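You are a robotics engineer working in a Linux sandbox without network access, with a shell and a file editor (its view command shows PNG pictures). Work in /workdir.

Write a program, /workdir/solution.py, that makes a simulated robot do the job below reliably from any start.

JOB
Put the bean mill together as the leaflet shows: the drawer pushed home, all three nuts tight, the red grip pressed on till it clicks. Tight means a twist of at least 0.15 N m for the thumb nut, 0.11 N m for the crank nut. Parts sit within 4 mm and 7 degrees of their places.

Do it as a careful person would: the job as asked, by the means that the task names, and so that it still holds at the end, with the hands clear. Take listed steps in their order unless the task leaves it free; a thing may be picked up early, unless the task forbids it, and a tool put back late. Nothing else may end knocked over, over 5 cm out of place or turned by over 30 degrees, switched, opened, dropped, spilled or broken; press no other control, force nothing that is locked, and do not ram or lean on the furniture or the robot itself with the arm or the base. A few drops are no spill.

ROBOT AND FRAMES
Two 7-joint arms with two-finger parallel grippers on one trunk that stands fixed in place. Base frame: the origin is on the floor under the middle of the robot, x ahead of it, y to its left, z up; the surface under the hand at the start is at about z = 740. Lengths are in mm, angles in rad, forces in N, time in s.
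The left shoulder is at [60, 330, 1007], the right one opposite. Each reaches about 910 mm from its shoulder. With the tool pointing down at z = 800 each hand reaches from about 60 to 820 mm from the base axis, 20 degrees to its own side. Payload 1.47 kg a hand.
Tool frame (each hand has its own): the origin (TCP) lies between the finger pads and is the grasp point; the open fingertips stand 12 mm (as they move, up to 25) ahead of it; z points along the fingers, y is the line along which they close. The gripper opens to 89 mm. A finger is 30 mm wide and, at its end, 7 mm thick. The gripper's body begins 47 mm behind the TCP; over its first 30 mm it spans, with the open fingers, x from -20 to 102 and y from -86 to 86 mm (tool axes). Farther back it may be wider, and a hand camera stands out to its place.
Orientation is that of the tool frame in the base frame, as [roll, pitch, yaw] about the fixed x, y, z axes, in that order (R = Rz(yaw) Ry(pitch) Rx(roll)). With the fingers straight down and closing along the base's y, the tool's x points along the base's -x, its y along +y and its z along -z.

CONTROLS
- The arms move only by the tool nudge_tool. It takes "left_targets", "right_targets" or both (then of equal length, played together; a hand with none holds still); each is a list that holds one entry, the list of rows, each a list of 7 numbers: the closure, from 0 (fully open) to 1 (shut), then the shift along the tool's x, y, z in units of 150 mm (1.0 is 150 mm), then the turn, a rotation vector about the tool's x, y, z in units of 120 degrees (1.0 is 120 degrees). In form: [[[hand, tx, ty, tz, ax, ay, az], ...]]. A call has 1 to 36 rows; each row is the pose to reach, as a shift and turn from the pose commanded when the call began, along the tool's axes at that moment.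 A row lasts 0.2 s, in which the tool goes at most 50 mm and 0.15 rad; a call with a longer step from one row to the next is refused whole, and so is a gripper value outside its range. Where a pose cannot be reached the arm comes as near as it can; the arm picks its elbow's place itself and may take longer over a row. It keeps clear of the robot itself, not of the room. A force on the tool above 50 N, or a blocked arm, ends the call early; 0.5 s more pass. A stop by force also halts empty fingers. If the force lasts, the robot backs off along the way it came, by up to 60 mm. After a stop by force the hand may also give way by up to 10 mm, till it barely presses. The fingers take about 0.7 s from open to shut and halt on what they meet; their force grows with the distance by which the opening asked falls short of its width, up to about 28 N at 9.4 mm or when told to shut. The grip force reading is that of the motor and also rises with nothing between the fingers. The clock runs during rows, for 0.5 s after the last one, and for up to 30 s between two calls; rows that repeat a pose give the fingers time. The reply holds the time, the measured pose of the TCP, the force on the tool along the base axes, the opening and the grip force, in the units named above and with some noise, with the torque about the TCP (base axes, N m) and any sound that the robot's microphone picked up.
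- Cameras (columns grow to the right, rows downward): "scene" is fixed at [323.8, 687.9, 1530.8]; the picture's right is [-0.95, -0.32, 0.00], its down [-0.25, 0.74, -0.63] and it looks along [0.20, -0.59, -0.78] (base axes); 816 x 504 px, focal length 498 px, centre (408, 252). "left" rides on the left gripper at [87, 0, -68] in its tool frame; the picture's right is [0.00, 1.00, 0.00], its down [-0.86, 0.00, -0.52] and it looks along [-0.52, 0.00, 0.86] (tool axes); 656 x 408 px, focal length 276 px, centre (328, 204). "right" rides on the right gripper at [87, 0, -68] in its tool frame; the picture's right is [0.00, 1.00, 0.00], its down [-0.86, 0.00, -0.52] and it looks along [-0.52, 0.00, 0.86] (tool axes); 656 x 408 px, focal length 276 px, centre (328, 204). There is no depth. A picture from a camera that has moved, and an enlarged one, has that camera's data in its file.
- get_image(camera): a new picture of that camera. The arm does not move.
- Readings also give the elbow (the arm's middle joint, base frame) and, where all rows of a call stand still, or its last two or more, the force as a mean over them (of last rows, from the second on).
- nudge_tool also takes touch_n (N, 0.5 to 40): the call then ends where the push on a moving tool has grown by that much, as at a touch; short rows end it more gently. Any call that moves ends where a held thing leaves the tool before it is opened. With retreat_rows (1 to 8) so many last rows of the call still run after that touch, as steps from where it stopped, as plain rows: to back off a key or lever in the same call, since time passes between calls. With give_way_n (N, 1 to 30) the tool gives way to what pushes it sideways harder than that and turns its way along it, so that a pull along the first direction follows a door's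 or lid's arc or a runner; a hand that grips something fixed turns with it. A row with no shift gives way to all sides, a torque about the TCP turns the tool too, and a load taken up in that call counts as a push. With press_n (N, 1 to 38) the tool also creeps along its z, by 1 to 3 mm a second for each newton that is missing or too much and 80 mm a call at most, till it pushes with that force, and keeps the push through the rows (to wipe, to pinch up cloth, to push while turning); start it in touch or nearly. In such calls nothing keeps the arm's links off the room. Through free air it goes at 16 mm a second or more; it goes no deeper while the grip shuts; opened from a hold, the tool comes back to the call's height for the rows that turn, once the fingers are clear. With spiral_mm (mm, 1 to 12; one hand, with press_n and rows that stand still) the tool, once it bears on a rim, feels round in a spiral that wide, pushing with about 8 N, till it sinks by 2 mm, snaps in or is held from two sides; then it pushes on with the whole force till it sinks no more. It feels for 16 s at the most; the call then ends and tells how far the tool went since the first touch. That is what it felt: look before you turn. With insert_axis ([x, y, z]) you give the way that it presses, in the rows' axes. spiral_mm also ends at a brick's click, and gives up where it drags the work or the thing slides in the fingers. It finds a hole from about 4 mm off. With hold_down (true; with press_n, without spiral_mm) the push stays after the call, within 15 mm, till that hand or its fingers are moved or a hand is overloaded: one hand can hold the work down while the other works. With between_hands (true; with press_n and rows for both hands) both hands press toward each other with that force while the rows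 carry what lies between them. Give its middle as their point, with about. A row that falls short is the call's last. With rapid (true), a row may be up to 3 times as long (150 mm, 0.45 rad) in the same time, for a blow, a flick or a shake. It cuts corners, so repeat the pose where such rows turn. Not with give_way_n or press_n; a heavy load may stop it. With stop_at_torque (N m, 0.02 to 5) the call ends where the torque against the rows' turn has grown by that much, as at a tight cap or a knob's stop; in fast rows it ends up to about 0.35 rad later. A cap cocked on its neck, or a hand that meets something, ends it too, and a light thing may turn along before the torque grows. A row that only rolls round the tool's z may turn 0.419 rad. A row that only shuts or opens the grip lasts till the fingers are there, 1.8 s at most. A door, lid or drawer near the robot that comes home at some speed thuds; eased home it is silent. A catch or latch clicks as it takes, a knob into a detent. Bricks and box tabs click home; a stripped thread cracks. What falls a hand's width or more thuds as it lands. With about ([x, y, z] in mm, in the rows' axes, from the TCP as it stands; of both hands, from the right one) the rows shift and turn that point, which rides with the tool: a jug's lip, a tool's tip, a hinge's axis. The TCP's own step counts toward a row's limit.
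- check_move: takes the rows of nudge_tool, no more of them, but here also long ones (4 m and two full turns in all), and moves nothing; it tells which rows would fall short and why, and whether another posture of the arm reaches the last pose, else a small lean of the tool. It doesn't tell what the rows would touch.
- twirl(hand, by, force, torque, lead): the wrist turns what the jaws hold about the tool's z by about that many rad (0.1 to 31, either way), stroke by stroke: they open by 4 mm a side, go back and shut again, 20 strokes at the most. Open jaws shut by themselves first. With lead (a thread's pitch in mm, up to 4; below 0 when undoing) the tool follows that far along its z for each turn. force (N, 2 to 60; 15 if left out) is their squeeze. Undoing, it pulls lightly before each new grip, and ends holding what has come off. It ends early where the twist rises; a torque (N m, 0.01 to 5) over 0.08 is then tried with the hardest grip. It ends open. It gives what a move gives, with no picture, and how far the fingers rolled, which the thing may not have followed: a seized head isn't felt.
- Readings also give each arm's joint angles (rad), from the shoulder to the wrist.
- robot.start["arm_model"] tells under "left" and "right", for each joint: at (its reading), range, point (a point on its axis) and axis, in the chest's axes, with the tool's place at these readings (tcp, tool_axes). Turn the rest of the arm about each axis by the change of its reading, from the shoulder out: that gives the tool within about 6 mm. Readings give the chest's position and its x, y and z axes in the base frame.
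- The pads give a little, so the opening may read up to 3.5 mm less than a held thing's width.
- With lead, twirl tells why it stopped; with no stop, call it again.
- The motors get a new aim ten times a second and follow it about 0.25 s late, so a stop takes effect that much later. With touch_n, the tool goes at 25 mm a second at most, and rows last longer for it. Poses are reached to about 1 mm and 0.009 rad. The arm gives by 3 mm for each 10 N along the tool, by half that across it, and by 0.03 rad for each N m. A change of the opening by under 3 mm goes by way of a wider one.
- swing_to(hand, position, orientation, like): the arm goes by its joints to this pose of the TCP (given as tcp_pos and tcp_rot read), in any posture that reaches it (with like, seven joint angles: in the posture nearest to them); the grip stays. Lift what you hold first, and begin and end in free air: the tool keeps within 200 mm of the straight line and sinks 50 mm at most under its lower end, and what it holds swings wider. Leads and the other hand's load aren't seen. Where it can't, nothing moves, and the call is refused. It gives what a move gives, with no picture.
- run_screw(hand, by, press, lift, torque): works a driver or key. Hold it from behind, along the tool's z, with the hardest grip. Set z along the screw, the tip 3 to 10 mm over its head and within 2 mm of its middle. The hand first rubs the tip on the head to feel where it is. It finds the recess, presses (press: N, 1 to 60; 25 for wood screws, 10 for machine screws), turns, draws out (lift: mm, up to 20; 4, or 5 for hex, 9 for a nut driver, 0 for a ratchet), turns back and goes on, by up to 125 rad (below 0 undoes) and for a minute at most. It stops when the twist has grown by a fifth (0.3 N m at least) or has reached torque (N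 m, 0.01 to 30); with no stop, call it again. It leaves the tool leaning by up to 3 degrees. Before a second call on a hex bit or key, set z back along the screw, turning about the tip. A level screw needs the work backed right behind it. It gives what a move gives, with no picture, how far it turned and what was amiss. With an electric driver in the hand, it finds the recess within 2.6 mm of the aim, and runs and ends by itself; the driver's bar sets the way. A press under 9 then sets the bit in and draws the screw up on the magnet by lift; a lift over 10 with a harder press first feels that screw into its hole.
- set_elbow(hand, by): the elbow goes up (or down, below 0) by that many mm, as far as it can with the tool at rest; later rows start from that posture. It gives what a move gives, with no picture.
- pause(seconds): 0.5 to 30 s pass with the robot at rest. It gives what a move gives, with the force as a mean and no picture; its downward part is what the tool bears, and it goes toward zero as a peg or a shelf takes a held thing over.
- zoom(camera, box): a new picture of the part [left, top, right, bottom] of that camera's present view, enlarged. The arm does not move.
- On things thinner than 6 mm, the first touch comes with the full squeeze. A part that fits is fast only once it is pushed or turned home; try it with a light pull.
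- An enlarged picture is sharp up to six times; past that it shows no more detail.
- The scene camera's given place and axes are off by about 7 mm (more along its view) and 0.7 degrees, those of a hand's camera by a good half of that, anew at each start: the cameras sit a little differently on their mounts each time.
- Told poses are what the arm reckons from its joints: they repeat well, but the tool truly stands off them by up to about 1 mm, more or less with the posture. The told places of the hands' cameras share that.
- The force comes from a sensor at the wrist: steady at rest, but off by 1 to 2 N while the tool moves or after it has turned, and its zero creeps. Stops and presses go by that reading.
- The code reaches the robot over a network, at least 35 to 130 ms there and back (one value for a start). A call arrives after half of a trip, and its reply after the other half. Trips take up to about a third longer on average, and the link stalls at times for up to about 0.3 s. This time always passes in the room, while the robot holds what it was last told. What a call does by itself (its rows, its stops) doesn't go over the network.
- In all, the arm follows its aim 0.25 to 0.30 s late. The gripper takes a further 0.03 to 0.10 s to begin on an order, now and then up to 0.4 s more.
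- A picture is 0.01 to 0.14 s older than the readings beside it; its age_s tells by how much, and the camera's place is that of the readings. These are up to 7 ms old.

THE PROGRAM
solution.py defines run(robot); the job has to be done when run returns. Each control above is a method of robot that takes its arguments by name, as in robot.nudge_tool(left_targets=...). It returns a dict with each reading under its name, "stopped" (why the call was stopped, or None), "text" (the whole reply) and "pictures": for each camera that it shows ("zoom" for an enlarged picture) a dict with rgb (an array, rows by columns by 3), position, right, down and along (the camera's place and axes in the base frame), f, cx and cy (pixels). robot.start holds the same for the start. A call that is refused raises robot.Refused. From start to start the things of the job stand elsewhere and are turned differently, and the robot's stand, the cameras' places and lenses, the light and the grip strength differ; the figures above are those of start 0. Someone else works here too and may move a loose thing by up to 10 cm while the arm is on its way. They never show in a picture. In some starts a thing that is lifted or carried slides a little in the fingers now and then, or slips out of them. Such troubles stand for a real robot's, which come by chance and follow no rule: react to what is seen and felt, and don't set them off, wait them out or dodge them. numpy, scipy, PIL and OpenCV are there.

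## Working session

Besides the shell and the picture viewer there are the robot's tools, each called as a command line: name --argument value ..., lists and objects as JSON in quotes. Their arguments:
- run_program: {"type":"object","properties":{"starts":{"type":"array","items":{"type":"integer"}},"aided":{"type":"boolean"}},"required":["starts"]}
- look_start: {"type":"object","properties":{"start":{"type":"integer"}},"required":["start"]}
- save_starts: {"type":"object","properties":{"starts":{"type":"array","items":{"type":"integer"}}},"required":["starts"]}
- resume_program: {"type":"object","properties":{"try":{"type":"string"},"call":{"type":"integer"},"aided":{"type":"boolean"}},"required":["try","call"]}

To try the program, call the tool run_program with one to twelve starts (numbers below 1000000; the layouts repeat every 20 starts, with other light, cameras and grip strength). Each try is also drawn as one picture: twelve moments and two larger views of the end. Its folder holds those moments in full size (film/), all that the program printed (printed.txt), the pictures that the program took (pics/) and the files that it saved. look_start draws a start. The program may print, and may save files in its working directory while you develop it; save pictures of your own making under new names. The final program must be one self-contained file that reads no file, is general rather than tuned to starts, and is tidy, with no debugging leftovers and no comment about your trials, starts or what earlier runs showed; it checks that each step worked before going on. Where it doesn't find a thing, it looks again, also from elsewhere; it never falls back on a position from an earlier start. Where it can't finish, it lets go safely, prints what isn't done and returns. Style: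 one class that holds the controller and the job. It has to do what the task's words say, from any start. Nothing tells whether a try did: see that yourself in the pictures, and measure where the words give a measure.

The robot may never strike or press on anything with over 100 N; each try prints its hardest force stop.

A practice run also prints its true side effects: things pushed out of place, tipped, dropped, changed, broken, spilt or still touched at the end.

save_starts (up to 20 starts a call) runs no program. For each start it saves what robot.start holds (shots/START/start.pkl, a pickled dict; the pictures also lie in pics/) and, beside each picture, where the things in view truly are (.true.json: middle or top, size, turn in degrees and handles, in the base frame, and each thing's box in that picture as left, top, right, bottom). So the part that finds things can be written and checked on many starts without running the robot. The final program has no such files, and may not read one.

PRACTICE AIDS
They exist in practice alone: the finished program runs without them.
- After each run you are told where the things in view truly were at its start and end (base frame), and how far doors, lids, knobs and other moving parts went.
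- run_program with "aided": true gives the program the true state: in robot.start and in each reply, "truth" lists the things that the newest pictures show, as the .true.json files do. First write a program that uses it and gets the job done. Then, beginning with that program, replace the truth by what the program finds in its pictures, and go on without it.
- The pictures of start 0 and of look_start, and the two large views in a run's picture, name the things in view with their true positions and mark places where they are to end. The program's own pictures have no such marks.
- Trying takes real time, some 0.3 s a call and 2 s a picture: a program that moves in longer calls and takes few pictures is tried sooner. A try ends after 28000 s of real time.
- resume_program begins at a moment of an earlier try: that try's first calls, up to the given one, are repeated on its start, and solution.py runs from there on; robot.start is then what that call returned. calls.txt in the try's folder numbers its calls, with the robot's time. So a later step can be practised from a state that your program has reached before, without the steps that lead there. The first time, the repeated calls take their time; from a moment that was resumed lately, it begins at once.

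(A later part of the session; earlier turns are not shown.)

```bash
cd /workdir; cat dev/devtail.py dev/drop.py dev/stress.py dev/lg.sh dev/ed.py dev/dry2.py; cat /tmp/stop.py
```

```text
# ---------------- development only
import pickle,time,zlib,base64,traceback
np.set_printoptions(suppress=True,linewidth=200,precision=2)
def show(p): return f"{p[:3,3].round(1)} yaw {np.degrees(yaw_of(p)):.1f} lean {np.degrees(lean_of(p)):.1f}"
NAMES={'mill stand':('stand',(0,10)),'meal drawer':('drawer',(0,9.5)),'bearing bush':('bush',(0,0)),'mill spindle':('spindle',(0,0)),'cone burr':('cone burr',(0,0)),'ring burr':('ring burr',(0,0)),'feed auger':('auger',(0,0)),'bean hopper':('hopper',(0,0)),'bearing bridge':('bridge',(0,0)),'mill crank':('crank',(-37,0)),'thumb nut':('thumb nut',(0,0)),'crank nut':('crank nut',(0,0)),'crank grip':('grip',(0,0)),'spindle block':('block',(-24,0))}
def true_pose(t):
    n,o=NAMES[t['name']];return n,at(*t['centre'][:2],t['foot_top_z'][0],np.radians(t['yaw']))@at(*o)
LEAF=SHAPES['leaflet']
def things_from_truth(truth):
    T=[SimpleNamespace(name=a,shape=SHAPES[a],pose=p,fitted=False) for a,p in [true_pose(t) for t in truth if t['name'] in NAMES]]
    return T+[SimpleNamespace(name='leaflet',shape=LEAF,pose=at(*t['centre'][:2],740,np.radians(t['yaw'])),fitted=False) for t in truth if t['name']=='mill leaflet']
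LOG=[];D=SimpleNamespace(n=0,pics=0,views=[],fits=[])
def log(*a):
    s=' '.join(str(x) for x in a)
    with open('log.txt','a') as f: f.write(s+'\n')
def rel(a,b):
    d,r=difference(a,b);return f"{d.round(1)} {np.degrees(r).round(1)}"
class Dev(BeanMill):
    k=0
    def call(self,control,**a):
        try: return super().call(control,**a)
        except RuntimeError as e:
            if 'refused' in str(e): log('  REFUSED',str(e)[:300])
            raise
        finally: self.note(control,a,self.state)
    def note(self,control,a,r):
        D.n+=1
        extra=[l for l in r['text'].split('\n') if not l.startswith(('left','right','chest','time_s','stopped','picture','truth')) and l.strip()]
        if control in('zoom','get_image'):
            D.pics+=1
            if any('sound' in l or 'hear' in l for l in extra): log('  PIC',extra)
            return
        h=a.get('hand') or ('left' if 'left_targets' in a else 'right')
        opts=' '.join(f'{k}={v:.3g}' for k,v in a.items() if 'targets' not in k and k not in('hand','like','position','orientation','insert_axis'))
        f=sys._getframe(2)
        while f.f_code.co_name in('play','follow','shift','carry_to','call'): f=f.f_back
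        log(f"  #{D.n} t{r.get('time_s',0):.0f} {f.f_code.co_name} {h[0]} {self.tool(h)[:3,3].round(1)} w{self.width(h)} F{self.force(h).round(1)}"+(f" T{np.round(self.state[h+'_wrist_torque'],2)}" if control=='twirl' else '')+(f" J{np.round(self.state[h+'_joint angles'],1)} e{self.state[h+'_elbow'][2]:.0f}" if f.f_code.co_name in('travel','unwind') else ''),opts,(r['stopped'] or '').replace('the force on the tool changed by as much as was asked','TOUCH').split('; the commanded')[0],' | '.join(extra)[:300])
    def look(self,hand,*a,**k):
        v=super().look(hand,*a,**k);v.number=D.pics;D.last=v
        D.views.append(dict(call=D.n,held=self.held[hand] and (self.held[hand].name,self.held[hand].grasp),t=self.state['time_s'],number=D.pics,hand=hand,tool=self.tool(hand),width=self.width(hand),correction=self.correction[hand],things=[(t.name,t.pose) for t in self.things],truth=self.state.get('truth'),step=self.k))
        return v
    def refit(self,thing,views,*a,**k):
        before=thing.pose;ok=super().refit(thing,views,*a,**k);self.tell(thing,views,before,ok);return ok
    def look_at_load(self,hand):
        part=self.held[hand];before=part.pose;slid=super().look_at_load(hand);self.tell(part,[D.last],before,'SLID' if slid else 'same');return slid
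    def tell(self,thing,views,before,ok):
        err=self.error(thing.name,thing.pose)
        log(f" fit {thing.name} in {sys._getframe(2).f_code.co_name} pics {[v.number for v in views]} {'ok' if ok is True else ok or 'FAILED'} {agreement(thing.shape,thing.pose,views):.2f} moved {rel(before,thing.pose)} -> {show(thing.pose)}"+err)
        D.fits.append(dict(name=thing.name,pics=[v.number for v in views],pose=thing.pose,before=before,ok=ok,held=bool(self.holder(thing)),where=sys._getframe(2).f_code.co_name))
    def add(self,name,pose): log(' found',name,show(pose));return super().add(name,pose)
    def plan(self,part,*a):
        t=time.time();plan=super().plan(part,*a)
        log(f' plan {part.name} {time.time()-t:.1f}s',plan and f'{plan.hand} cost {plan.cost:.1f} tilt {PI-lean_of(plan.grasp):.2f} goal {show(plan.goal)}');return plan
    def examine(self,name,guess):
        s,p=super().examine(name,guess);log(f' examine {name} pics..{D.pics} guess {show(guess)} -> {s:.2f} {show(p)}'+self.error(name,p))
        D.fits.append(dict(name=name,pics=[D.pics-2,D.pics-1,D.pics],pose=p,before=guess,ok=s,held=False,where='examine'));return s,p
    def forget(self,t): log(' forget',t.name);super().forget(t)
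    def calibrate(self,h,least): ok=super().calibrate(h,least);log(' calibrate',h,ok,rel(np.eye(4),self.correction[h]));return ok
    def error(self,name,pose):
        T=[t for t in self.state.get('truth') or [] if t['name'] in NAMES and NAMES[t['name']][0]==name]
        if not T: return ''
        t=min(T,key=lambda t:length(t['centre']-pose[:3,3]));q=true_pose(t)[1];form=SHAPES[name]
        mid=carry(pose,(*-np.array(NAMES[t['name']][1]),form.height/2))
        return f" ERR {(mid-t['centre']).round(1)} yaw {np.degrees(wrapped(yaw_of(pose)-yaw_of(q),form.symmetry or 1e-9)):.0f} truetilt {t['tilt']}"
    def report(self,text): log('!!',text,'' if isinstance(sys.exception(),(RuntimeError,type(None))) else traceback.format_exc());print(f"t{self.state['time_s']:.0f} k{self.k}",text[:90])
    def steps(self): return super().steps()[self.k:globals().get('STOP')]
    def persist(self,action,*a):
        if self.k>1: self.save()
        log('=== STEP',self.k,action.__name__,*a,f'real {time.time()-T0:.0f}');ok=super().persist(action,*a);self.k+=1;return ok
    def save(self):
        d={k:v for k,v in self.__dict__.items() if k!='robot'}
        d['state']={k:v for k,v in self.state.items() if k!='pictures'}
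        for v in self.lenses.values(): v.channels=v.free=None;v.fields={}
        for t in self.things: t.shape=None
        pickle.dump(d,open(f'state{D.n}.pkl','wb'))
        for t in self.things: t.shape=SHAPES[t.name]
        log('SAVED',D.n)
    @classmethod
    def begin(cls,robot):
        if 'RESUME' in globals():
            m=cls.__new__(cls);m.__dict__=pickle.loads(zlib.decompress(base64.b64decode(RESUME)));m.robot=robot;m.state.update(robot.start);D.n=RESUME_N
            for t in m.things: t.shape=SHAPES[t.name]
            return m
        return cls(robot)
import sys;T0=time.time()
def main(m): m.assemble()
def run(robot):
    m=Dev.begin(robot)
    try: main(m)
    except Exception:
        log(traceback.format_exc());print(traceback.format_exc()[-600:])
    pickle.dump((D.views,D.fits,robot.start.get('truth')),open('log.pkl','wb'))
def main(m):
    m.unfold();m.k=1;m.take_stock();m.k=2
    key=int(abs(m.thing('stand').pose[0,3])*100);rng=np.random.default_rng(key)
    names=['thumb nut']+list(rng.permutation(['bush','cone burr','auger','crank nut','grip','ring burr','crank']))[:3]
    for name in map(str,names):
        m.save();log('=== DROP',name,f'real {time.time()-T0:.0f}')
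        try:
            part=m.thing(name,False);home=part.pose
            places=m.free_places(part,[UPRIGHT],(.7*home[0,3]+.3*m.thing('stand').pose[0,3],home[1,3]),np.empty((0,3)))[0]
            goals=[raised(p,45)@at(yaw=a)@turn(y=1.45)@at(yaw=b) for p in places[:2] for a in np.arange(8)*PI/4 for b in np.arange(8)*PI/4]
            plan=m.pick_up(part,goals,60)
            if not plan: log('no plan');continue
            h=plan.hand;m.travel(h,plan.goal@inverse(part.grasp));m.shift(h,(0,0,-40),3,touch_n=4);m.shift(h,(0,0,rng.uniform(1,25)));m.let_go(h,60);m.forget(part)
            m.look_around(part.pose[:2,3])
        except RuntimeError as e: log('!! setup',e);m.recover()
        def right():
            for _ in range(6):
                part=m.thing(name,False)
                if m.stands(part.pose): print(name,'stands',m.error(name,part.pose));return
                print(name,'lean',round(np.degrees(lean_of(part.pose))),m.error(name,part.pose))
                if not (m.set_aside(part,BETWEEN_HANDS) or m.thin_out(part)): break
            print(name,'NOT RAISED')
        for k in range(3):
            try:
                if k: m.recover()
                right();break
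            except RuntimeError as e:
                m.report(str(e))
                if 'to be found' in str(e): return
_aim=Dev.aim;RNG={}
def aim(self,hand,goal):
    _aim(self,hand,goal);part=self.held[hand]
    r=RNG.setdefault(0,np.random.default_rng(int(abs(self.thing('stand').pose[0,3])*100)))
    a=r.uniform(0,2*PI);d=r.uniform(1.2,3)*np.array([np.cos(a),np.sin(a),0]);log(' STRESS',d)
    part.pose=nudged(part.pose,d);part.grasp=inverse(self.tool(hand))@part.pose
Dev.aim=aim
#!/bin/bash
# lg.sh run from to : log lines between two patterns
awk "/$2/,/$3/" /workdir/runs/$1/log.txt | grep -v -e ' settle ' -e genexpr -e SAVED | sed -e 's/  */ /g' -e 's/stopped in row \([0-9]*\) ([a-z]* hand):/r\1/' -e 's/truetilt/tt/' -e 's/touch_n/tn/' -e 's/\[ /[/g' -e 's/ \]/]/g' | cut -c1-${4:-210}
def sub(p,a,b):
    p='/workdir/'+p;s=open(p).read();assert s.count(a)==1,(p,a,s.count(a));open(p,'w').write(s.replace(a,b))
def between(p,a,b,new):
    p='/workdir/'+p;s=open(p).read();i=s.index(a);j=s.index(b,i) if b else len(s);open(p,'w').write(s[:i]+new+s[j:])
import sys;seed=int(sys.argv[1]);names=sys.argv[2].split(',');N=int(sys.argv[3]);sys.argv=sys.argv[:1]
from dry import *
rng=np.random.default_rng(seed);L=pickle.load(open('layouts.pkl','rb'));order=list(SEATS)
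for name in names:
  for k in range(N):
    s=rng.integers(20);r=SimpleNamespace(start=pickle.load(open(f'../shots/{s}/start.pkl','rb')));m=Dry(r);m.layout=L[s];m.notes=[];m.t=0;m.target='';t0=time.time();m.now='unfold the arms'
    m.unfold();m.now='x';m.take_stock();S=m.thing('stand').pose
    for n in order[:order.index(name)]:
        for side,t in enumerate([t for t in m.things if t.name==n]): t.pose=S@at(yaw=PI*side)@SEATS[n].pose;t.fitted=True
    p=m.thing(name);A=SIDES[name] if name=='spindle' or rng.random()<.6 else DOWN;others=cKDTree(m.cloud([p])[:,:2])
    while 1:
        xy=p.pose[:2,3]+rng.random()*(S-p.pose)[:2,3]+rng.normal(size=2)*40;q=at(*xy,740,rng.uniform(0,7))@resting(p.shape,A)
        if m.room_for(p,q,others)>3: break
    p.pose=q;room=m.room_for(p,q,others);m.notes=[]
    try: m.put_in_drawer() if name=='drawer' else m.stack(name)
    except Exception as e: m.notes.append(f'<<FAIL {e}>>')
    print(s,name,f'{np.degrees(lean_of(q)):.0f}',xy.round(),q[:2,2].round(1),f'room{room:.0f} cpu{time.time()-t0:.0f}',' '.join(m.notes).replace('\n','')[:330],flush=True)
STOP=14
```

```bash
cd /workdir; cat dev/t37.py; echo ------; cat dev/t36.py; echo -----; cat dev/dry.py; ls -la /tmp/h?.pkl2
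```

```text
exec(open('/workdir/dev/lib.py').read())
O=pickle.load(open('/tmp/h1.pkl2','rb'))+pickle.load(open('/tmp/h2.pkl2','rb'))
good=lambda h:h['err'][0]<6 and abs(np.degrees(lean_of(h['p']))-h['err'][1])<15
def pen(h): return h['c']+.03*max(-3-h['low'],0)
F={'rel.2':lambda h,f:h['a2']*h['n2']/(h['n2']+h['N2']/5+1)-pen(h),
   'const.33':lambda h,f:h['a2']*h['n2']/(h['n2']+len(f.points)/3)-pen(h),
   'const1':lambda h,f:1.4*h['a2']*h['n2']/(h['n2']+len(f.points))-pen(h),
   'c.33+up':lambda h,f:h['a2']*h['n2']/(h['n2']+len(f.points)/3)-pen(h)+.02*h['p'][2,2]-.006*np.clip(abs(h['low'])-2,0,6),
   'rel+up':lambda h,f:h['a2']*h['n2']/(h['n2']+h['N2']/5+1)-pen(h)+.02*h['p'][2,2]-.006*np.clip(abs(h['low'])-2,0,6)}
for k,fn in F.items():
    M=[];T=[];X=[]
    for a,n,name,H in O:
        f=SHAPES[name];g=[fn(h,f) for h in H if good(h)];b=[(fn(h,f),round(np.degrees(lean_of(h['p']))),round(h['err'][0])) for h in H if not good(h)]
        tag=f'{a[2:]}:{n} {name} tt{H[0]["err"][1]}'
        if g: T.append((round(max(g),2),tag))
        else: X.append((round(max(b)[0],2),tag,max(b)[1:]))
        if g and b: M.append((round(max(g)-max(b)[0],2),tag,max(b)[1:]))
    p=lambda L:'; '.join(' '.join(map(str,x)) for x in L)
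    print(k,len(T),'\n margin',p(sorted(M)[:7]),'\n true',p(sorted(T)[:5]),'\n false',p(sorted(X)[::-1][:5]))
------
# rescore saved hypotheses
import sys;A=sys.argv[1:];sys.argv[1:]=['x']
exec(open('/workdir/dev/t30.py').read())
OUT=pickle.load(open(A[0],'rb'));R={}
for a,n,name,H in OUT:
    if a not in R: R[a]=load_run(f'/workdir/runs/{a.split("_")[0]}_start{a.split("_")[1]}')
    V,view,fits,_=R[a];form=SHAPES[name];m=mk(V[n]);st=[t for t in m.things if t.name=='stand']
    for t in m.things: t.fitted=t.name in SEATS and t.pose[2,3]>750 and bool(st) and length((t.pose-st[0].pose)[:2,3])<90
    vs=[view(V[i]) for i in (n,n+1,n+2)]
    for v in vs: v.covers=[body(hand_shape(88.9),v.tool),*m.things,body(form,H[0]['g'])]
    m.mask(m.standing(), vs)
    for h in H:
        p=h['p'];h.update(a2=agreement(form,p,vs,.6,1),n2=sum(len(e[0]) for _,e in sighted(form,p,vs)),N2=sum(len(visible_edges(form,p,v.camera[:3,3])[0]) for v in vs))
pickle.dump(OUT,open(A[0]+'2','wb'))
-----
from lib import *
import traceback,lib
lib.in_fingers=lambda f,g,*a:(1,g)
rng=np.random.default_rng(int(sys.argv[2]) if len(sys.argv)>2 else 0)
class Dry(BeanMill):
    notes=None
    def call(self,control,**a):
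        r=dict(stopped=None,text='click')
        if control=='swing_to': h=a['hand'];r[h+'_tcp_pos']=a['position'];r[h+'_tcp_rot']=a['orientation'];r[h+'_joint angles']=a['like']
        if control=='twirl':
            r['fingers rolled']=a['by'];r['stopped']='torque' if a['by']>=30 and 'tighten' in self.now else None
            g=cKDTree(self.cloud([t for t in self.things if t.fitted or t.name=='stand'])).query(SWEEP+self.tool(a['hand'])[:3,3]-(0,0,25))[0].min()
            if g<25: self.notes.append(f'SWEEP{g:.0f}')
        if control=='nudge_tool':
            h='left' if 'left_targets' in a else 'right';rows=np.array(a[h+'_targets'][0]);T=self.tool(h)
            P=[T@at(*w[1:4]*150)@turn(*w[4:]*np.radians(120)) for w in rows]
            for p,q in zip([T]+P,P):
                d,s=difference(p,q);assert length(d)<=50 and (length(s)<=.15 or length(np.cross(s,p[:3,2]))<1e-3),(d,s)
            assert 1<=len(rows)<=36
            if self.held[h] and 'touch_n' in a:
                L=self.held[h];low=min(carry(P[-1]@L.grasp,L.shape.cloud)[:,2].min(),hand_bottom(P[-1],self.w))
                if low<740: P=[raised(P[-1],740-low)]
            r[h+'_tcp_pos']=P[-1][:3,3];r[h+'_tcp_rot']=Rotation.from_matrix(P[-1][:3,:3]).as_euler('xyz')
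            w=FULLY_OPEN*(1-rows[-1,0]);r[h+'_gripper_width']=w if w>0 else self.w
            J,sl=postures(self.arms[h],P);r[h+'_joint angles']=J[-1];self.t+=.2*len(rows)+.6
            if self.now!='unfold the arms':
                if sl.min()<-.12: self.notes.append(f'\n [{self.now[-10:]} {h[0]} {sys._getframe(3).f_code.co_name}<{sys._getframe(4).f_code.co_name} slack{sl.min():.2f} n{(sl<-.12).sum()} k{sl.argmin()}/{len(P)} {P[sl.argmin()][:3,3].round()} z{P[sl.argmin()][:2,2].round(1)} {J[sl.argmin()].round(1)}]')
                c=self.cloud([t for t in self.things if t.name==self.target]);g=min(hand_gap(p,r[h+'_gripper_width'],c) for p in P[::2]+P[-1:])
                if g<3 and 'touch_n' not in a and len(rows)>2 and sys._getframe(4).f_code.co_name!='let_go': self.notes.append(f'[{self.now[-10:]} gap{g:.0f}]')
        self.state.update(r);self.clicked=True
        for hand,load in self.held.items():
            if load: load.pose=self.tool(hand)@load.grasp
        return r
    def close_on(self,p,plan,c):
        h,g=plan.hand,plan.grasp;self.w=plan.hold.width
        self.target=p.name;self.notes.append(f'{p.name[:2]+p.name[-1]}:{h[0]}'+(f'{PI-lean_of(g):.2f}' if g[2,2]>-.99 else ''));super().close_on(p,plan,c)
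    def set_aside(self,p,*a): q=p.pose;r=super().set_aside(p,*a);self.notes.append(f'ASIDE{length(p.pose[:2,3]-q[:2,3]):.0f}');return r
    def look(self,h,*a): return self.camera_at(h,self.tool(h))
    def look_around(self,place):
        for n in self.missing():
            p=self.last_seen[n];z=carry(p,SHAPES[n].cloud)[:,2].min()-740;self.notes.append(f'drop{z:.0f}lean{np.degrees(lean_of(p)):.0f}');self.add(n,raised(p,-z))
    def refit(self,*a,**k): return True
    def look_at_load(self,h): return False
    def calibrate(self,h,l): return True
    def recognise(self,v):
        self.ground=np.array([[-1.,0,330]])
        for n,p in self.layout:
            if len(sys.argv)>2 and n in SIDES and rng.random()<.3:
                A=(SIDES[n] if n=='spindle' or rng.random()<.6 else DOWN)
                if n=='spindle': p=self.free_places(SimpleNamespace(shape=SHAPES[n],pose=p),[A],(450,0),np.vstack([carry(q,SHAPES[k].cloud) for k,q in self.layout]))[0][0]
                p=at(*carry(p,SHAPES[n].middle)[:2],740,rng.uniform(0,7) if n!='spindle' else PI*rng.integers(2))@resting(SHAPES[n],A);self.notes.append(f'{n}={np.degrees(lean_of(p)):.0f}')
            if n in self.missing(): self.add(n,p)
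        S=self.thing('stand').pose
        if 'leaflet' in self.missing(): self.add('leaflet',at(S[0,3]+270,S[1,3],740,-PI/2))
    def persist(self,action,*a):
        self.now=[s[0] for s in self.steps() if s[1:]==(action,*a)][0] if action!=self.withdraw else 'withdraw'
        try: action(*a)
        except RuntimeError as e: self.notes.append(f'<<FAIL {e}>>');return False
        return True
    def report(self,t): pass
if __name__=='__main__':
  L=pickle.load(open('layouts.pkl','rb'))
  for s in eval(sys.argv[1]):
    r=SimpleNamespace(start=pickle.load(open(f'../shots/{s}/start.pkl','rb')));m=Dry(r);m.layout=L[s];m.notes=[];m.t=0;m.target='';t0=time.time()
    try: m.assemble()
    except Exception: m.notes.append(traceback.format_exc()[-200:])
    N=[n for k,n in enumerate(m.notes) if not k or n!=m.notes[k-1]]
    print(s,f'{m.t:.0f}s cpu{time.time()-t0:.0f}',' '.join(N),flush=True)
-rw-r--r-- 1 agent agent 149274 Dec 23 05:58 /tmp/h1.pkl2
-rw-r--r-- 1 agent agent  97824 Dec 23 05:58 /tmp/h2.pkl2
```

```bash
cd /workdir; dev/lg.sh 021_start95 'STEP 11' 'STEP 12' 190
```

```text
=== STEP 11 stack bridge real 541
 plan bridge 0.1s left cost 1.9 tilt 0.00 goal [530.7 151.2 879.2] yaw 91.5 lean 0.0
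 #211 t473 travel l [582.8 -52.8 843.4] w36.0 F[0.3 0.6 0.1] J[0.2 0.8 0.6 1.3 -0.5 1.1 -0.9] e1176 
 #212 t474 travel l [585.8 -65.4 825.2] w36.0 F[0. 0.1 -0.1] J[0.3 0.9 0.6 1.3 -0.5 1.1 -1.] e1159 
 fit bridge in measure_part pics [1] ok 0.57 moved [-0.1 0.8 0.] [0. 0. -0.1] -> [586.8 -63.6 740.] yaw 71.9 lean 0.0 ERR [-1.2 0.4 0.] yaw -0 tt 0
 #214 t475 close_on l [587.1 -63.5 800.3] w36.0 F[0.2 0.5 -0.3] 
 #215 t477 close_on l [587.3 -63.3 768.1] w36.0 F[-0.1 0. 0.] tn=6 
 #216 t479 open_to l [587.4 -63.5 769.2] w22.0 F[-0.3 -0.7 1.] 
 #217 t480 pick_up l [586.7 -63.6 798.2] w22.0 F[0.1 -0.1 -2.3] tn=14 
 #218 t486 travel l [489.1 210.1 988.9] w22.0 F[0.3 -0.3 -2.2] J[-0.3 -0.1 0.6 2.1 0.1 1.2 -1.3] e1303 
 fit stand in measure_stand pics [2] ok 0.56 moved [-2.2 2. 0.] [0. 0. -0.2] -> [528.5 153.2 739.2] yaw -88.7 lean 0.0 ERR [-2.5 2. -0.8] yaw -1 tt 0
 #221 t488 travel l [527.8 153.7 988.6] w22.0 F[0.2 -0.1 -2.1] J[-0.3 0.1 0.7 1.9 -0.1 1.2 -1.1] e1294 
 fit spindle in measure_spindle pics [3, 4] ok 0.48 moved [-0.1 -0.1 0.1] [0.2 0.1 0.3] -> [529.4 155.2 789.9] yaw -89.6 lean 1.1 ERR [-1.1 1.9 -0.7] yaw -1 tt 0
 fit spindle in measure_spindle pics [3, 4] ok 0.48 moved [-0. -0. 0.] [-0. -0. 0.5] -> [529.3 155.2 789.9] yaw -89.0 lean 1.1 ERR [-1.1 1.9 -0.6] yaw -0 tt 0
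 fit bridge in aim pics [5] same 0.47 moved [-0.7 -0. -0.] [0. -0. 0.] -> [527.1 153.4 959.4] yaw 91.5 lean 0.1 ERR [-0.9 0.4 -0.6] yaw -1 tt 0
 STRESS [-1.08 2.08 0.]
 #224 t504 hover l [530.1 150.6 969.6] w22.0 F[-0.1 -0.1 -2.1] 
 #225 t509 lower l [530.7 151. 940.5] w22.0 F[0.3 0. -1.9] tn=4 r18 TOUCH 
 #226 t526 lower l [533.8 151.3 940.5] w22.0 F[-0.5 0.1 2.6] press_n=4 spiral_mm=3 the left tool went since the first touch: [2.3, 0.6, 0.0]
 #227 t527 lower l [534.7 151.1 943.7] w22.0 F[-0.2 0. -2.1] 
 fit bridge in lower pics [6] same 0.46 moved [0.7 -0.8 -0.5] [0. -0. 0.] -> [533.6 152.1 914.] yaw 91.4 lean 0.1 ERR [-1.4 2.1 -1.] yaw -1 tt 0
 #229 t540 hover l [528.7 151.6 944.1] w22.0 F[-0.1 -0.1 -2.1] 
 #231 t546 lower l [529.7 152.4 908.5] w22.0 F[0.3 0. -1.9] tn=4 r22 TOUCH 
 #232 t547 open_to l [529.7 152.3 908.6] w30.8 F[0.4 -0.2 -0.1] 
 #233 t549 let_go l [529.4 152.7 991.6] w30.8 F[0.1 -0.2 -0.5] 
 fit bridge in check_seated pics [7] ok 0.47 moved [0.2 -0.4 -1.3] [0. 0. 0.5] -> [528.7 152.9 877.8] yaw 91.9 lean 0.0 ERR [-2.3 1.9 -2.2] yaw -0 tt 0
=== STEP 12 stack thumb nut 3.141592653589793 real 760
```

```bash
cd /workdir; dev/lg.sh 021_start95 'STEP 12' 'ZZZ' 170 | grep -v travel | head -70
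```

```text
=== STEP 12 stack thumb nut 3.141592653589793 real 760
 plan thumb nut 0.2s left cost 1.0 tilt 0.00 goal [526.9 221.2 895.2] yaw 1.3 lean 0.0
 fit thumb nut in measure_part pics [8] ok 0.52 moved [-0.2 -1.7 0.] [0. 0. 0.1] -> [329.3 -21.8 740.] yaw 0.1 lean 0.0 ERR [-1.7 0.2 0.5] yaw -0 tt 0
 #237 t555 close_on l [328.9 -21.9 785.5] w38.8 F[0.2 -0.3 -0.1] 
 #238 t556 close_on l [329.2 -22.2 769.5] w38.8 F[0.2 -0.1 0.] tn=6 
 #239 t558 open_to l [329.2 -22. 769.5] w25.2 F[0.2 0.2 0.] 
 #240 t560 pick_up l [329.4 -22.2 799.6] w25.2 F[-0.1 0. -0.7] tn=14 
 fit stand in measure_stand pics [9] ok 0.62 moved [-0.1 -1.5 0.] [0. 0. 0.] -> [528.4 151.7 739.2] yaw -88.6 lean 0.0 ERR [-2.6 0.5 -0.8] yaw -1 tt 0
 fit stand in aim pics [10, 11] ok 0.62 moved [-0. 0. 0.] [0. 0. 0.] -> [528.4 151.7 739.2] yaw -88.6 lean 0.0 ERR [-2.6 0.5 -0.8] yaw -1 tt 0
 fit thumb nut in aim pics [12] same 0.59 moved [-0.8 -0.5 -0.] [-0. -0. -0.] -> [526.4 219. 927.3] yaw 1.5 lean 0.2 ERR [-1.6 0. -0.2] yaw -0 tt 0
 STRESS [-1.45 -2.59 0.]
 #247 t570 hover l [529.4 222.6 938.4] w25.2 F[-0.2 -0.2 -0.6] 
 #249 t572 lower l [529. 223.1 935.8] w25.2 F[0. 0.4 0.4] tn=4 r5 TOUCH 
 #250 t578 lower l [527.9 219.5 925.4] w25.2 F[0.4 -0.5 0.6] press_n=4 spiral_mm=4 r3 it sank and bears again, or is held from two sides the left tool went since the firs
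 #251 t579 open_to l [527.9 219.5 925.4] w34.4 F[-0.1 0.3 0.3] 
 #252 t581 let_go l [527.7 219.9 960.3] w34.4 F[-0.1 0. -0.2] 
 fit thumb nut in check_seated pics [13] ok 0.48 moved [0. 0.1 -0.4] [0. 0. 0.] -> [526.8 219.8 894.8] yaw 1.4 lean 0.0 ERR [-2.2 -0.2 -0.7] yaw -0 tt 0
=== STEP 13 stack thumb nut 0 real 830
 plan thumb nut 0.2s right cost 1.0 tilt 0.00 goal [530.1 83.7 895.2] yaw 61.4 lean 0.0
 #256 t592 lift_elbow r [640.9 -144.3 809.8] w39.2 F[-1.5 5.7 -0.4] by=200 
 fit thumb nut in measure_part pics [14] ok 0.55 moved [2. -1.3 0.] [0. 0. -0.] -> [642.9 -144.9 740.] yaw -0.0 lean 0.0 ERR [-0.1 0.1 0.5] yaw -0 tt 0
 #258 t593 close_on r [642.3 -144.5 785.3] w39.2 F[-1.6 5.4 -0.4] 
 #259 t595 close_on r [643.7 -145.1 769.4] w39.2 F[0.1 0.1 0.4] tn=6 
 #260 t596 open_to r [643.3 -144.9 769.3] w25.2 F[-0.2 0.1 0.5] 
 #261 t598 pick_up r [643.3 -145. 799.8] w25.2 F[-0.2 0.5 -1.] tn=14 
 forget thumb nut
!! Trouble: the thumb nut slipped out of the fingers. 
 #263 t602 open_to r [560.7 -50.1 903.] w10.0 F[0.1 0. -0.3] 
 #264 t603 free_hands r [560.3 -50.3 913.4] w10.0 F[-0.3 0.2 -0.2] 
 fit grip in look_around pics [15, 16, 17] ok 0.51 moved [2.6 -0.4 0.] [0. 0. -0.] -> [485.3 -133.4 740.] yaw -0.0 lean 0.0 ERR [1.3 0.6 0.] yaw -0 tt 0
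 fit block in look_around pics [15, 16, 17] ok 0.68 moved [3.2 -1. 0.] [0. 0. -0.] -> [519.1 -9.4 740.] yaw -117.1 lean 0.0 ERR [2.2 1.2 -0.1] yaw -0 tt 0
 examine thumb nut pics..20 guess [482. 124.1 766.] yaw 174.0 lean 90.0 -> 0.12 [469.8 124.3 745.4] yaw -152.9 lean 74.8 ERR [-50.5 68. -5.6] yaw -0 tt 90
 examine thumb nut pics..23 guess [482.8 90.2 766.] yaw -174.2 lean 90.0 -> 0.27 [476.1 81.8 773.1] yaw -139.2 lean 81.8 ERR [-44.3 25.5 21.2] yaw -0 tt 90
 examine thumb nut pics..26 guess [477.7 91.7 814.] yaw 0.2 lean 90.0 -> 0.33 [482.9 99.5 811.] yaw 166.9 lean 79.6 ERR [-37.5 43.3 59.3] yaw 0 tt 90
 found thumb nut [482.9 99.5 811.] yaw 166.9 lean 79.6
 plan thumb nut 7.1s left cost 1.0 tilt 0.57 goal [430. -20. 751.] yaw -46.1 lean 0.0
 fit thumb nut in measure_part pics [27] FAILED 0.02 moved [0. 0. 0.] [0. 0. 0.] -> [482.9 99.5 811.] yaw 166.9 lean 79.6 ERR [-37.5 43.3 59.3] yaw 0 tt 90
!! Trouble: the thumb nut is not where it was. 
 #293 t707 free_hands l [458. 99.3 903.5] w39.2 F[0.6 0.1 -0.1] 
 fit thumb nut in look_around pics [28, 29, 30] ok 0.48 moved [-4.5 0.5 0.] [-0. 0. -0.5] -> [478.4 100. 811.] yaw 166.4 lean 79.6 ERR [-42. 43.9 59.3] yaw 0 tt 90
 fit crank nut in look_around pics [28, 29, 30] ok 0.37 moved [0.3 -0.2 0.] [0. 0. -0.] -> [381.7 7.5 740.] yaw -0.1 lean 0.0 ERR [-1.3 1.5 0.5] yaw -0 tt 0
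 fit block in look_around pics [28, 29, 30] ok 0.70 moved [-3.3 0.2 0.] [0. 0. 0.1] -> [515.8 -9.2 740.] yaw -117.0 lean 0.0 ERR [-1.1 1.4 -0.1] yaw -0 tt 0
 fit stand in look_around pics [28, 29, 30] ok 0.61 moved [1.7 0.5 0.] [0. 0. 0.1] -> [530.1 152.2 739.2] yaw -88.5 lean 0.0 ERR [-0.9 0.9 -0.8] yaw -0 tt 0
 plan thumb nut 6.7s left cost 0.9 tilt 0.57 goal [430. -20. 751.] yaw -46.7 lean 0.0
 #303 t738 lift_elbow l [453.7 99.3 894.7] w38.8 F[0.6 -0.1 0.4] by=200 
 fit thumb nut in measure_part pics [31] FAILED 0.04 moved [0. 0. 0.] [0. 0. 0.] -> [478.4 100. 811.] yaw 166.4 lean 79.6 ERR [-42. 43.9 59.3] yaw 0 tt 90
!! Trouble: the thumb nut is not where it was. 
 #305 t740 free_hands l [453.5 99.4 904.6] w38.8 F[0.6 -0.2 0.7] 
 fit thumb nut in look_around pics [32, 33, 34] ok 0.48 moved [-0.3 -0.3 0.] [-0. -0. 0.4] -> [478. 99.7 811.] yaw 166.7 lean 79.6 ERR [-42.3 43.5 59.3] yaw 0 tt 90
 fit crank nut in look_around pics [32, 33, 34] ok 0.35 moved [0.2 0.1 0.] [0. 0. -0.] -> [381.9 7.6 740.] yaw -0.1 lean 0.0 ERR [-1.1 1.6 0.5] yaw -0 tt 0
 fit block in look_around pics [32, 33, 34] ok 0.69 moved [0.1 -0.1 0.] [0. 0. 0.] -> [516. -9.3 740.] yaw -117.0 lean 0.0 ERR [-0.9 1.3 -0.1] yaw 0 tt 0
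 fit stand in look_around pics [32, 33, 34] ok 0.60 moved [0.3 -0.1 0.] [0. 0. -0.] -> [530.4 152.1 739.2] yaw -88.5 lean 0.0 ERR [-0.6 0.8 -0.8] yaw -1 tt 0
 plan thumb nut 7.1s left cost 0.9 tilt 0.57 goal [430. -20. 751.] yaw -46.3 lean 0.0
 fit thumb nut in measure_part pics [35] FAILED 0.03 moved [0. 0. 0.] [0. 0. 0.] -> [478. 99.7 811.] yaw 166.7 lean 79.6 ERR [-42.3 43.5 59.3] yaw 0 tt 90
!! Trouble: the thumb nut is not where it was. 
 #316 t772 free_hands l [453.8 98.5 904.4] w38.4 F[0.7 -0.2 0.2] 
 fit thumb nut in look_around pics [36, 37, 38] ok 0.48 moved [-0.1 -0. 0.] [-0. 0. -0.] -> [477.9 99.7 811.] yaw 166.7 lean 79.6 ERR [-42.5 43.5 59.3] yaw -0 tt 90
 fit crank nut in look_around pics [36, 37, 38] ok 0.36 moved [-0. 0. 0.] [0. 0. 0.] -> [381.9 7.6 740.] yaw -0.1 lean 0.0 ERR [-1.1 1.6 0.5] yaw 0 tt 0
 fit block in look_around pics [36, 37, 38] ok 0.67 moved [-0. 0.1 0.] [0. 0. -0.] -> [515.9 -9.2 740.] yaw -117.0 lean 0.0 ERR [-1. 1.4 -0.1] yaw -0 tt 0
 fit stand in look_around pics [36, 37, 38] ok 0.59 moved [-0.1 0.1 0.] [0. 0. -0.] -> [530.3 152.2 739.2] yaw -88.5 lean 0.0 ERR [-0.7 0.9 -0.8] yaw -1 tt 0
 plan thumb nut 7.3s left cost 0.9 tilt 0.57 goal [430. -20. 751.] yaw -46.3 lean 0.0
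 fit thumb nut in measure_part pics [39] FAILED 0.04 moved [0. 0. 0.] [0. 0. 0.] -> [477.9 99.7 811.] yaw 166.7 lean 79.6 ERR [-42.5 43.5 59.3] yaw -0 tt 90
!! Trouble: the thumb nut is not where it was. 
 #327 t804 free_hands l [452.4 98.9 904.1] w39.2 F[0.9 -0.2 0.4] 
 fit thumb nut in look_around pics [40, 41, 42] ok 0.48 moved [-0.3 -0. 0.] [0. -0. 0.] -> [477.6 99.7 811.] yaw 166.8 lean 79.6 ERR [-42.8 43.5 59.3] yaw 0 tt 90
 fit crank nut in look_around pics [40, 41, 42] ok 0.37 moved [-0. -0.2 0.] [0. 0. -0.] -> [381.9 7.4 740.] yaw -0.1 lean 0.0 ERR [-1.1 1.4 0.5] yaw 0 tt 0
 fit block in look_around pics [40, 41, 42] ok 0.69 moved [-0. -0.1 0.] [0. 0. 0.] -> [515.9 -9.3 740.] yaw -117.0 lean 0.0 ERR [-1. 1.3 -0.1] yaw 0 tt 0
 fit stand in look_around pics [40, 41, 42] ok 0.60 moved [-0. -0.1 0.] [0. 0. 0.] -> [530.3 152.1 739.2] yaw -88.5 lean 0.0 ERR [-0.7 0.8 -0.8] yaw -1 tt 0
 plan thumb nut 6.8s left cost 0.9 tilt 0.57 goal [430. -20. 751.] yaw -46.3 lean 0.0
 fit thumb nut in measure_part pics [43] FAILED 0.03 moved [0. 0. 0.] [0. 0. 0.] -> [477.6 99.7 811.] yaw 166.8 lean 79.6 ERR [-42.8 43.5 59.3] yaw 0 tt 90
```

```bash
cd /workdir; dev/lg.sh 020_start86 'STEP 11' 'ZZZ' 170 | grep -v travel | head -60
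```

```text
=== STEP 11 stack bridge real 1572
 plan bridge 0.4s right cost 1.8 tilt 0.00 goal [559.5 73.3 879.8] yaw 96.1 lean 0.5
 fit bridge in measure_part pics [96] ok 0.52 moved [-1.7 0.6 0.] [0. 0. -0.1] -> [412.3 -88.8 740.] yaw 81.1 lean 0.0 ERR [-0.7 0.2 0.] yaw 0 tt 0
 #294 t664 close_on r [412.7 -87.9 800.5] w36.0 F[0.2 0.5 0.6] 
 #295 t666 close_on r [412.8 -89.7 768.2] w36.0 F[0.5 -0.1 -0.1] tn=6 
 #296 t667 open_to r [412.8 -89.6 768.3] w22.0 F[0.1 -0.1 0.1] 
 fit bridge in pick_up pics [97] ok 0.49 moved [-0.4 0.3 0.] [0. 0. 0.] -> [412.3 -88.6 740.] yaw 81.1 lean 0.0 ERR [-0.7 0.4 -0.] yaw 0 tt 0
 #298 t671 pick_up r [412.3 -89.4 798.7] w22.0 F[0.2 0.2 -1.8] tn=14 
 forget bridge
!! Trouble: the bridge slipped out of the fingers. 
 #300 t675 open_to r [505.8 -38.4 946.4] w9.9 F[0.4 0.1 0.1] 
 #301 t676 free_hands r [505.7 -38.6 956.6] w9.9 F[0. 0.6 0.2] 
 fit crank nut in look_around pics [98, 99, 100] FAILED 0.02 moved [0. 0. 0.] [0. 0. 0.] -> [478.6 -110. 740.] yaw -0.0 lean 0.0 ERR [-28.4 1. 0.5] yaw -0 tt 0
 forget crank nut
 fit block in look_around pics [98, 99, 100] ok 0.68 moved [-1.3 0. 0.] [0. 0. 0.8] -> [620.1 -97.3 740.] yaw -81.7 lean 0.0
 fit stand in look_around pics [98, 99, 100] ok 0.59 moved [-2.9 0.9 0.] [-0. 0. -0.2] -> [557.9 74.1 739.8] yaw 95.9 lean 0.5 ERR [-1.9 0.2 -0.1] yaw -0 tt 0
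 examine bridge pics..103 guess [445.5 -67.5 740.] yaw -111.1 lean 0.0 -> 0.48 [445.3 -67.3 739.6] yaw 68.8 lean 1.0 ERR [-2.5 -0.4 -0.4] yaw -0 tt 0
 found bridge [445.5 -67.4 740.] yaw 68.8 lean 0.0
 examine crank nut pics..106 guess [504.3 -111.2 740.] yaw 0.0 lean 0.0 -> 0.43 [504.7 -110.8 740.] yaw 0.1 lean 1.3 ERR [-2.4 0.1 0.5] yaw -0 tt 0
 found crank nut [504.6 -110.9 740.] yaw 0.1 lean 0.0
 plan bridge 0.1s left cost 1.8 tilt 0.00 goal [556.6 74.2 879.8] yaw 95.9 lean 0.5
 fit bridge in measure_part pics [107] ok 0.59 moved [2.4 0. 0.] [0. 0. 0.2] -> [447.9 -67.4 740.] yaw 69.0 lean 0.0 ERR [-0.1 -0.4 0.] yaw -0 tt 0
 #323 t780 close_on l [447.3 -67.6 801.] w36.0 F[-0.6 -0.2 -0.4] 
 #324 t782 close_on l [448.9 -66.8 767.6] w36.0 F[-0.4 0. -0.1] tn=6 
 #325 t783 open_to l [448.8 -66.8 767.7] w22.0 F[-0.2 0.4 0.] 
 fit bridge in pick_up pics [108] ok 0.55 moved [0.6 -0. 0.] [0. -0. -0.] -> [449.1 -67.6 740.] yaw 69.0 lean 0.0 ERR [1.1 0.4 -0.] yaw -0 tt 0
 #327 t787 pick_up l [448.8 -67.1 797.4] w22.0 F[0.2 0.2 -2.3] tn=14 
 fit stand in measure_stand pics [109] ok 0.54 moved [2.7 -1. 0.] [-0. -0. -0.3] -> [560.7 73.1 739.8] yaw 95.6 lean 0.5 ERR [0.9 -0.9 -0.1] yaw -0 tt 0
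 fit spindle in measure_spindle pics [110, 111] ok 0.49 moved [0.1 -0.1 0.1] [-0.1 0.2 -0.3] -> [560.2 72.6 790.7] yaw -85.7 lean 0.3 ERR [1.1 -0. 0.2] yaw 0 tt 0
 fit spindle in measure_spindle pics [110, 111] ok 0.49 moved [0. -0. 0.] [-0. -0. -0.2] -> [560.2 72.6 790.8] yaw -85.9 lean 0.3 ERR [1.1 -0. 0.3] yaw 0 tt 0
 fit bridge in aim pics [112] same 0.47 moved [-0. 0.2 0.1] [0. -0. 0.] -> [560.2 73.6 959.5] yaw 95.7 lean 0.8 ERR [1. 0.6 -0.5] yaw -0 tt 1
 #334 t808 hover l [558.8 73.9 968.9] w22.0 F[-0.1 -0.1 -1.6] 
 #335 t814 lower l [558.6 73.6 915.9] w22.0 F[-0.1 0.4 -2.2] tn=4 r29 TOUCH 
 #336 t816 open_to l [558.6 73.5 916.] w30.7 F[0. 0.2 -0.2] 
 #337 t818 let_go l [558.2 73.5 999.3] w30.7 F[-0.1 0.2 -0.5] 
 fit bridge in check_seated pics [113] ok 0.50 moved [0.1 -0.6 7.9] [-0. 0. 0.2] -> [559.5 72.6 887.7] yaw 95.8 lean 0.5 ERR [0.4 0.6 -0.3] yaw -0 tt 0
 forget bridge
!! Trouble: the bridge does not sit in its place. 
 #339 t819 free_hands l [558.1 73.1 1009.] w30.7 F[0. 0. -0.1] 
 fit stand in look_around pics [114, 115, 116] ok 0.60 moved [0.6 1. 0.] [-0. 0. 0.4] -> [561.3 74.1 739.8] yaw 96.0 lean 0.5 ERR [1.4 0.2 -0.1] yaw -0 tt 0
 examine bridge pics..119 guess [559.5 72.6 887.7] yaw 95.8 lean 0.5 -> 0.37 [559.6 73.3 898.2] yaw 96.2 lean 177.0 ERR [-0.1 1. -19.8] yaw 0 tt 0
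 found bridge [559.6 73.3 898.2] yaw 96.2 lean 177.0
 plan bridge 2.2s left cost 2.3 tilt 2.57 goal [410. -15. 831.] yaw -105.4 lean 90.0
 fit bridge in measure_part pics [120] ok 0.64 moved [-0.3 -0.4 0.] [0. 0. -0.3] -> [559.3 72.9 898.2] yaw 95.9 lean 177.0 ERR [-0.5 0.6 -19.8] yaw -0 tt 0
 #354 t882 close_on l [560.2 82.1 935.8] w35.3 F[-0.3 0.2 0.] 
 #355 t884 close_on l [557.5 81.9 888.4] w35.3 F[0.1 0.1 -0.2] tn=6 
 #356 t886 open_to l [557.7 82. 888.5] w22.0 F[0.8 0.2 0.1] 
 fit bridge in pick_up pics [121] ok 0.51 moved [0.5 0.6 0.] [0. -0. -0.2] -> [559.6 73.4 898.2] yaw 95.7 lean 177.0 ERR [-0.2 1.2 -19.8] yaw -0 tt 0
 #358 t893 pick_up l [557.5 82.6 972.8] w22.0 F[0.3 -0.1 -2.1] tn=14 
 fit bridge in set_aside pics [122] SLID 0.65 moved [-0.1 3.8 -1.4] [0.6 0.2 -0.] -> [410. -10.2 859.1] yaw -70.8 lean 89.2 ERR [1. 23.8 -0.7] yaw -1 tt 91
 #361 t906 hover l [409.3 -10.5 866.1] w22.0 F[0.1 0.1 -2.5] 
 #363 t908 set_aside l [409.7 -8.7 849.1] w22.0 F[0.2 -0.2 -2.1] tn=5 
 #364 t912 set_aside l [410. -9.1 829.5] w22.0 F[-0.4 0.1 -0.2] tn=4 r17 TOUCH 
 #365 t914 open_to l [410. -9.2 829.4] w31.6 F[0. -0.1 -0.1] 
 #366 t915 let_go l [409.3 -9.4 879.6] w31.6 F[0.1 -0.2 0.2] 
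 forget bridge
 fit crank nut in look_around pics [123, 124, 125] ok 0.42 moved [-0.4 0. 0.] [0. 0. 0.1] -> [504.1 -110.9 740.] yaw 0.1 lean 0.0 ERR [-2.9 0.1 0.5] yaw -0 tt 0
 examine bridge pics..128 guess [418.9 -129.2 770.] yaw 96.0 lean 180.0 -> 0.61 [419.1 -129.1 769.2] yaw -83.9 lean 175.6 ERR [-3.1 0.7 -0.8] yaw 0 tt 180
 found bridge [419.1 -129.1 770.7] yaw -83.9 lean 175.6
 plan bridge 3.5s right cost 5.5 tilt 2.57 goal [395. 0. 831.] yaw 164.6 lean 90.0
```

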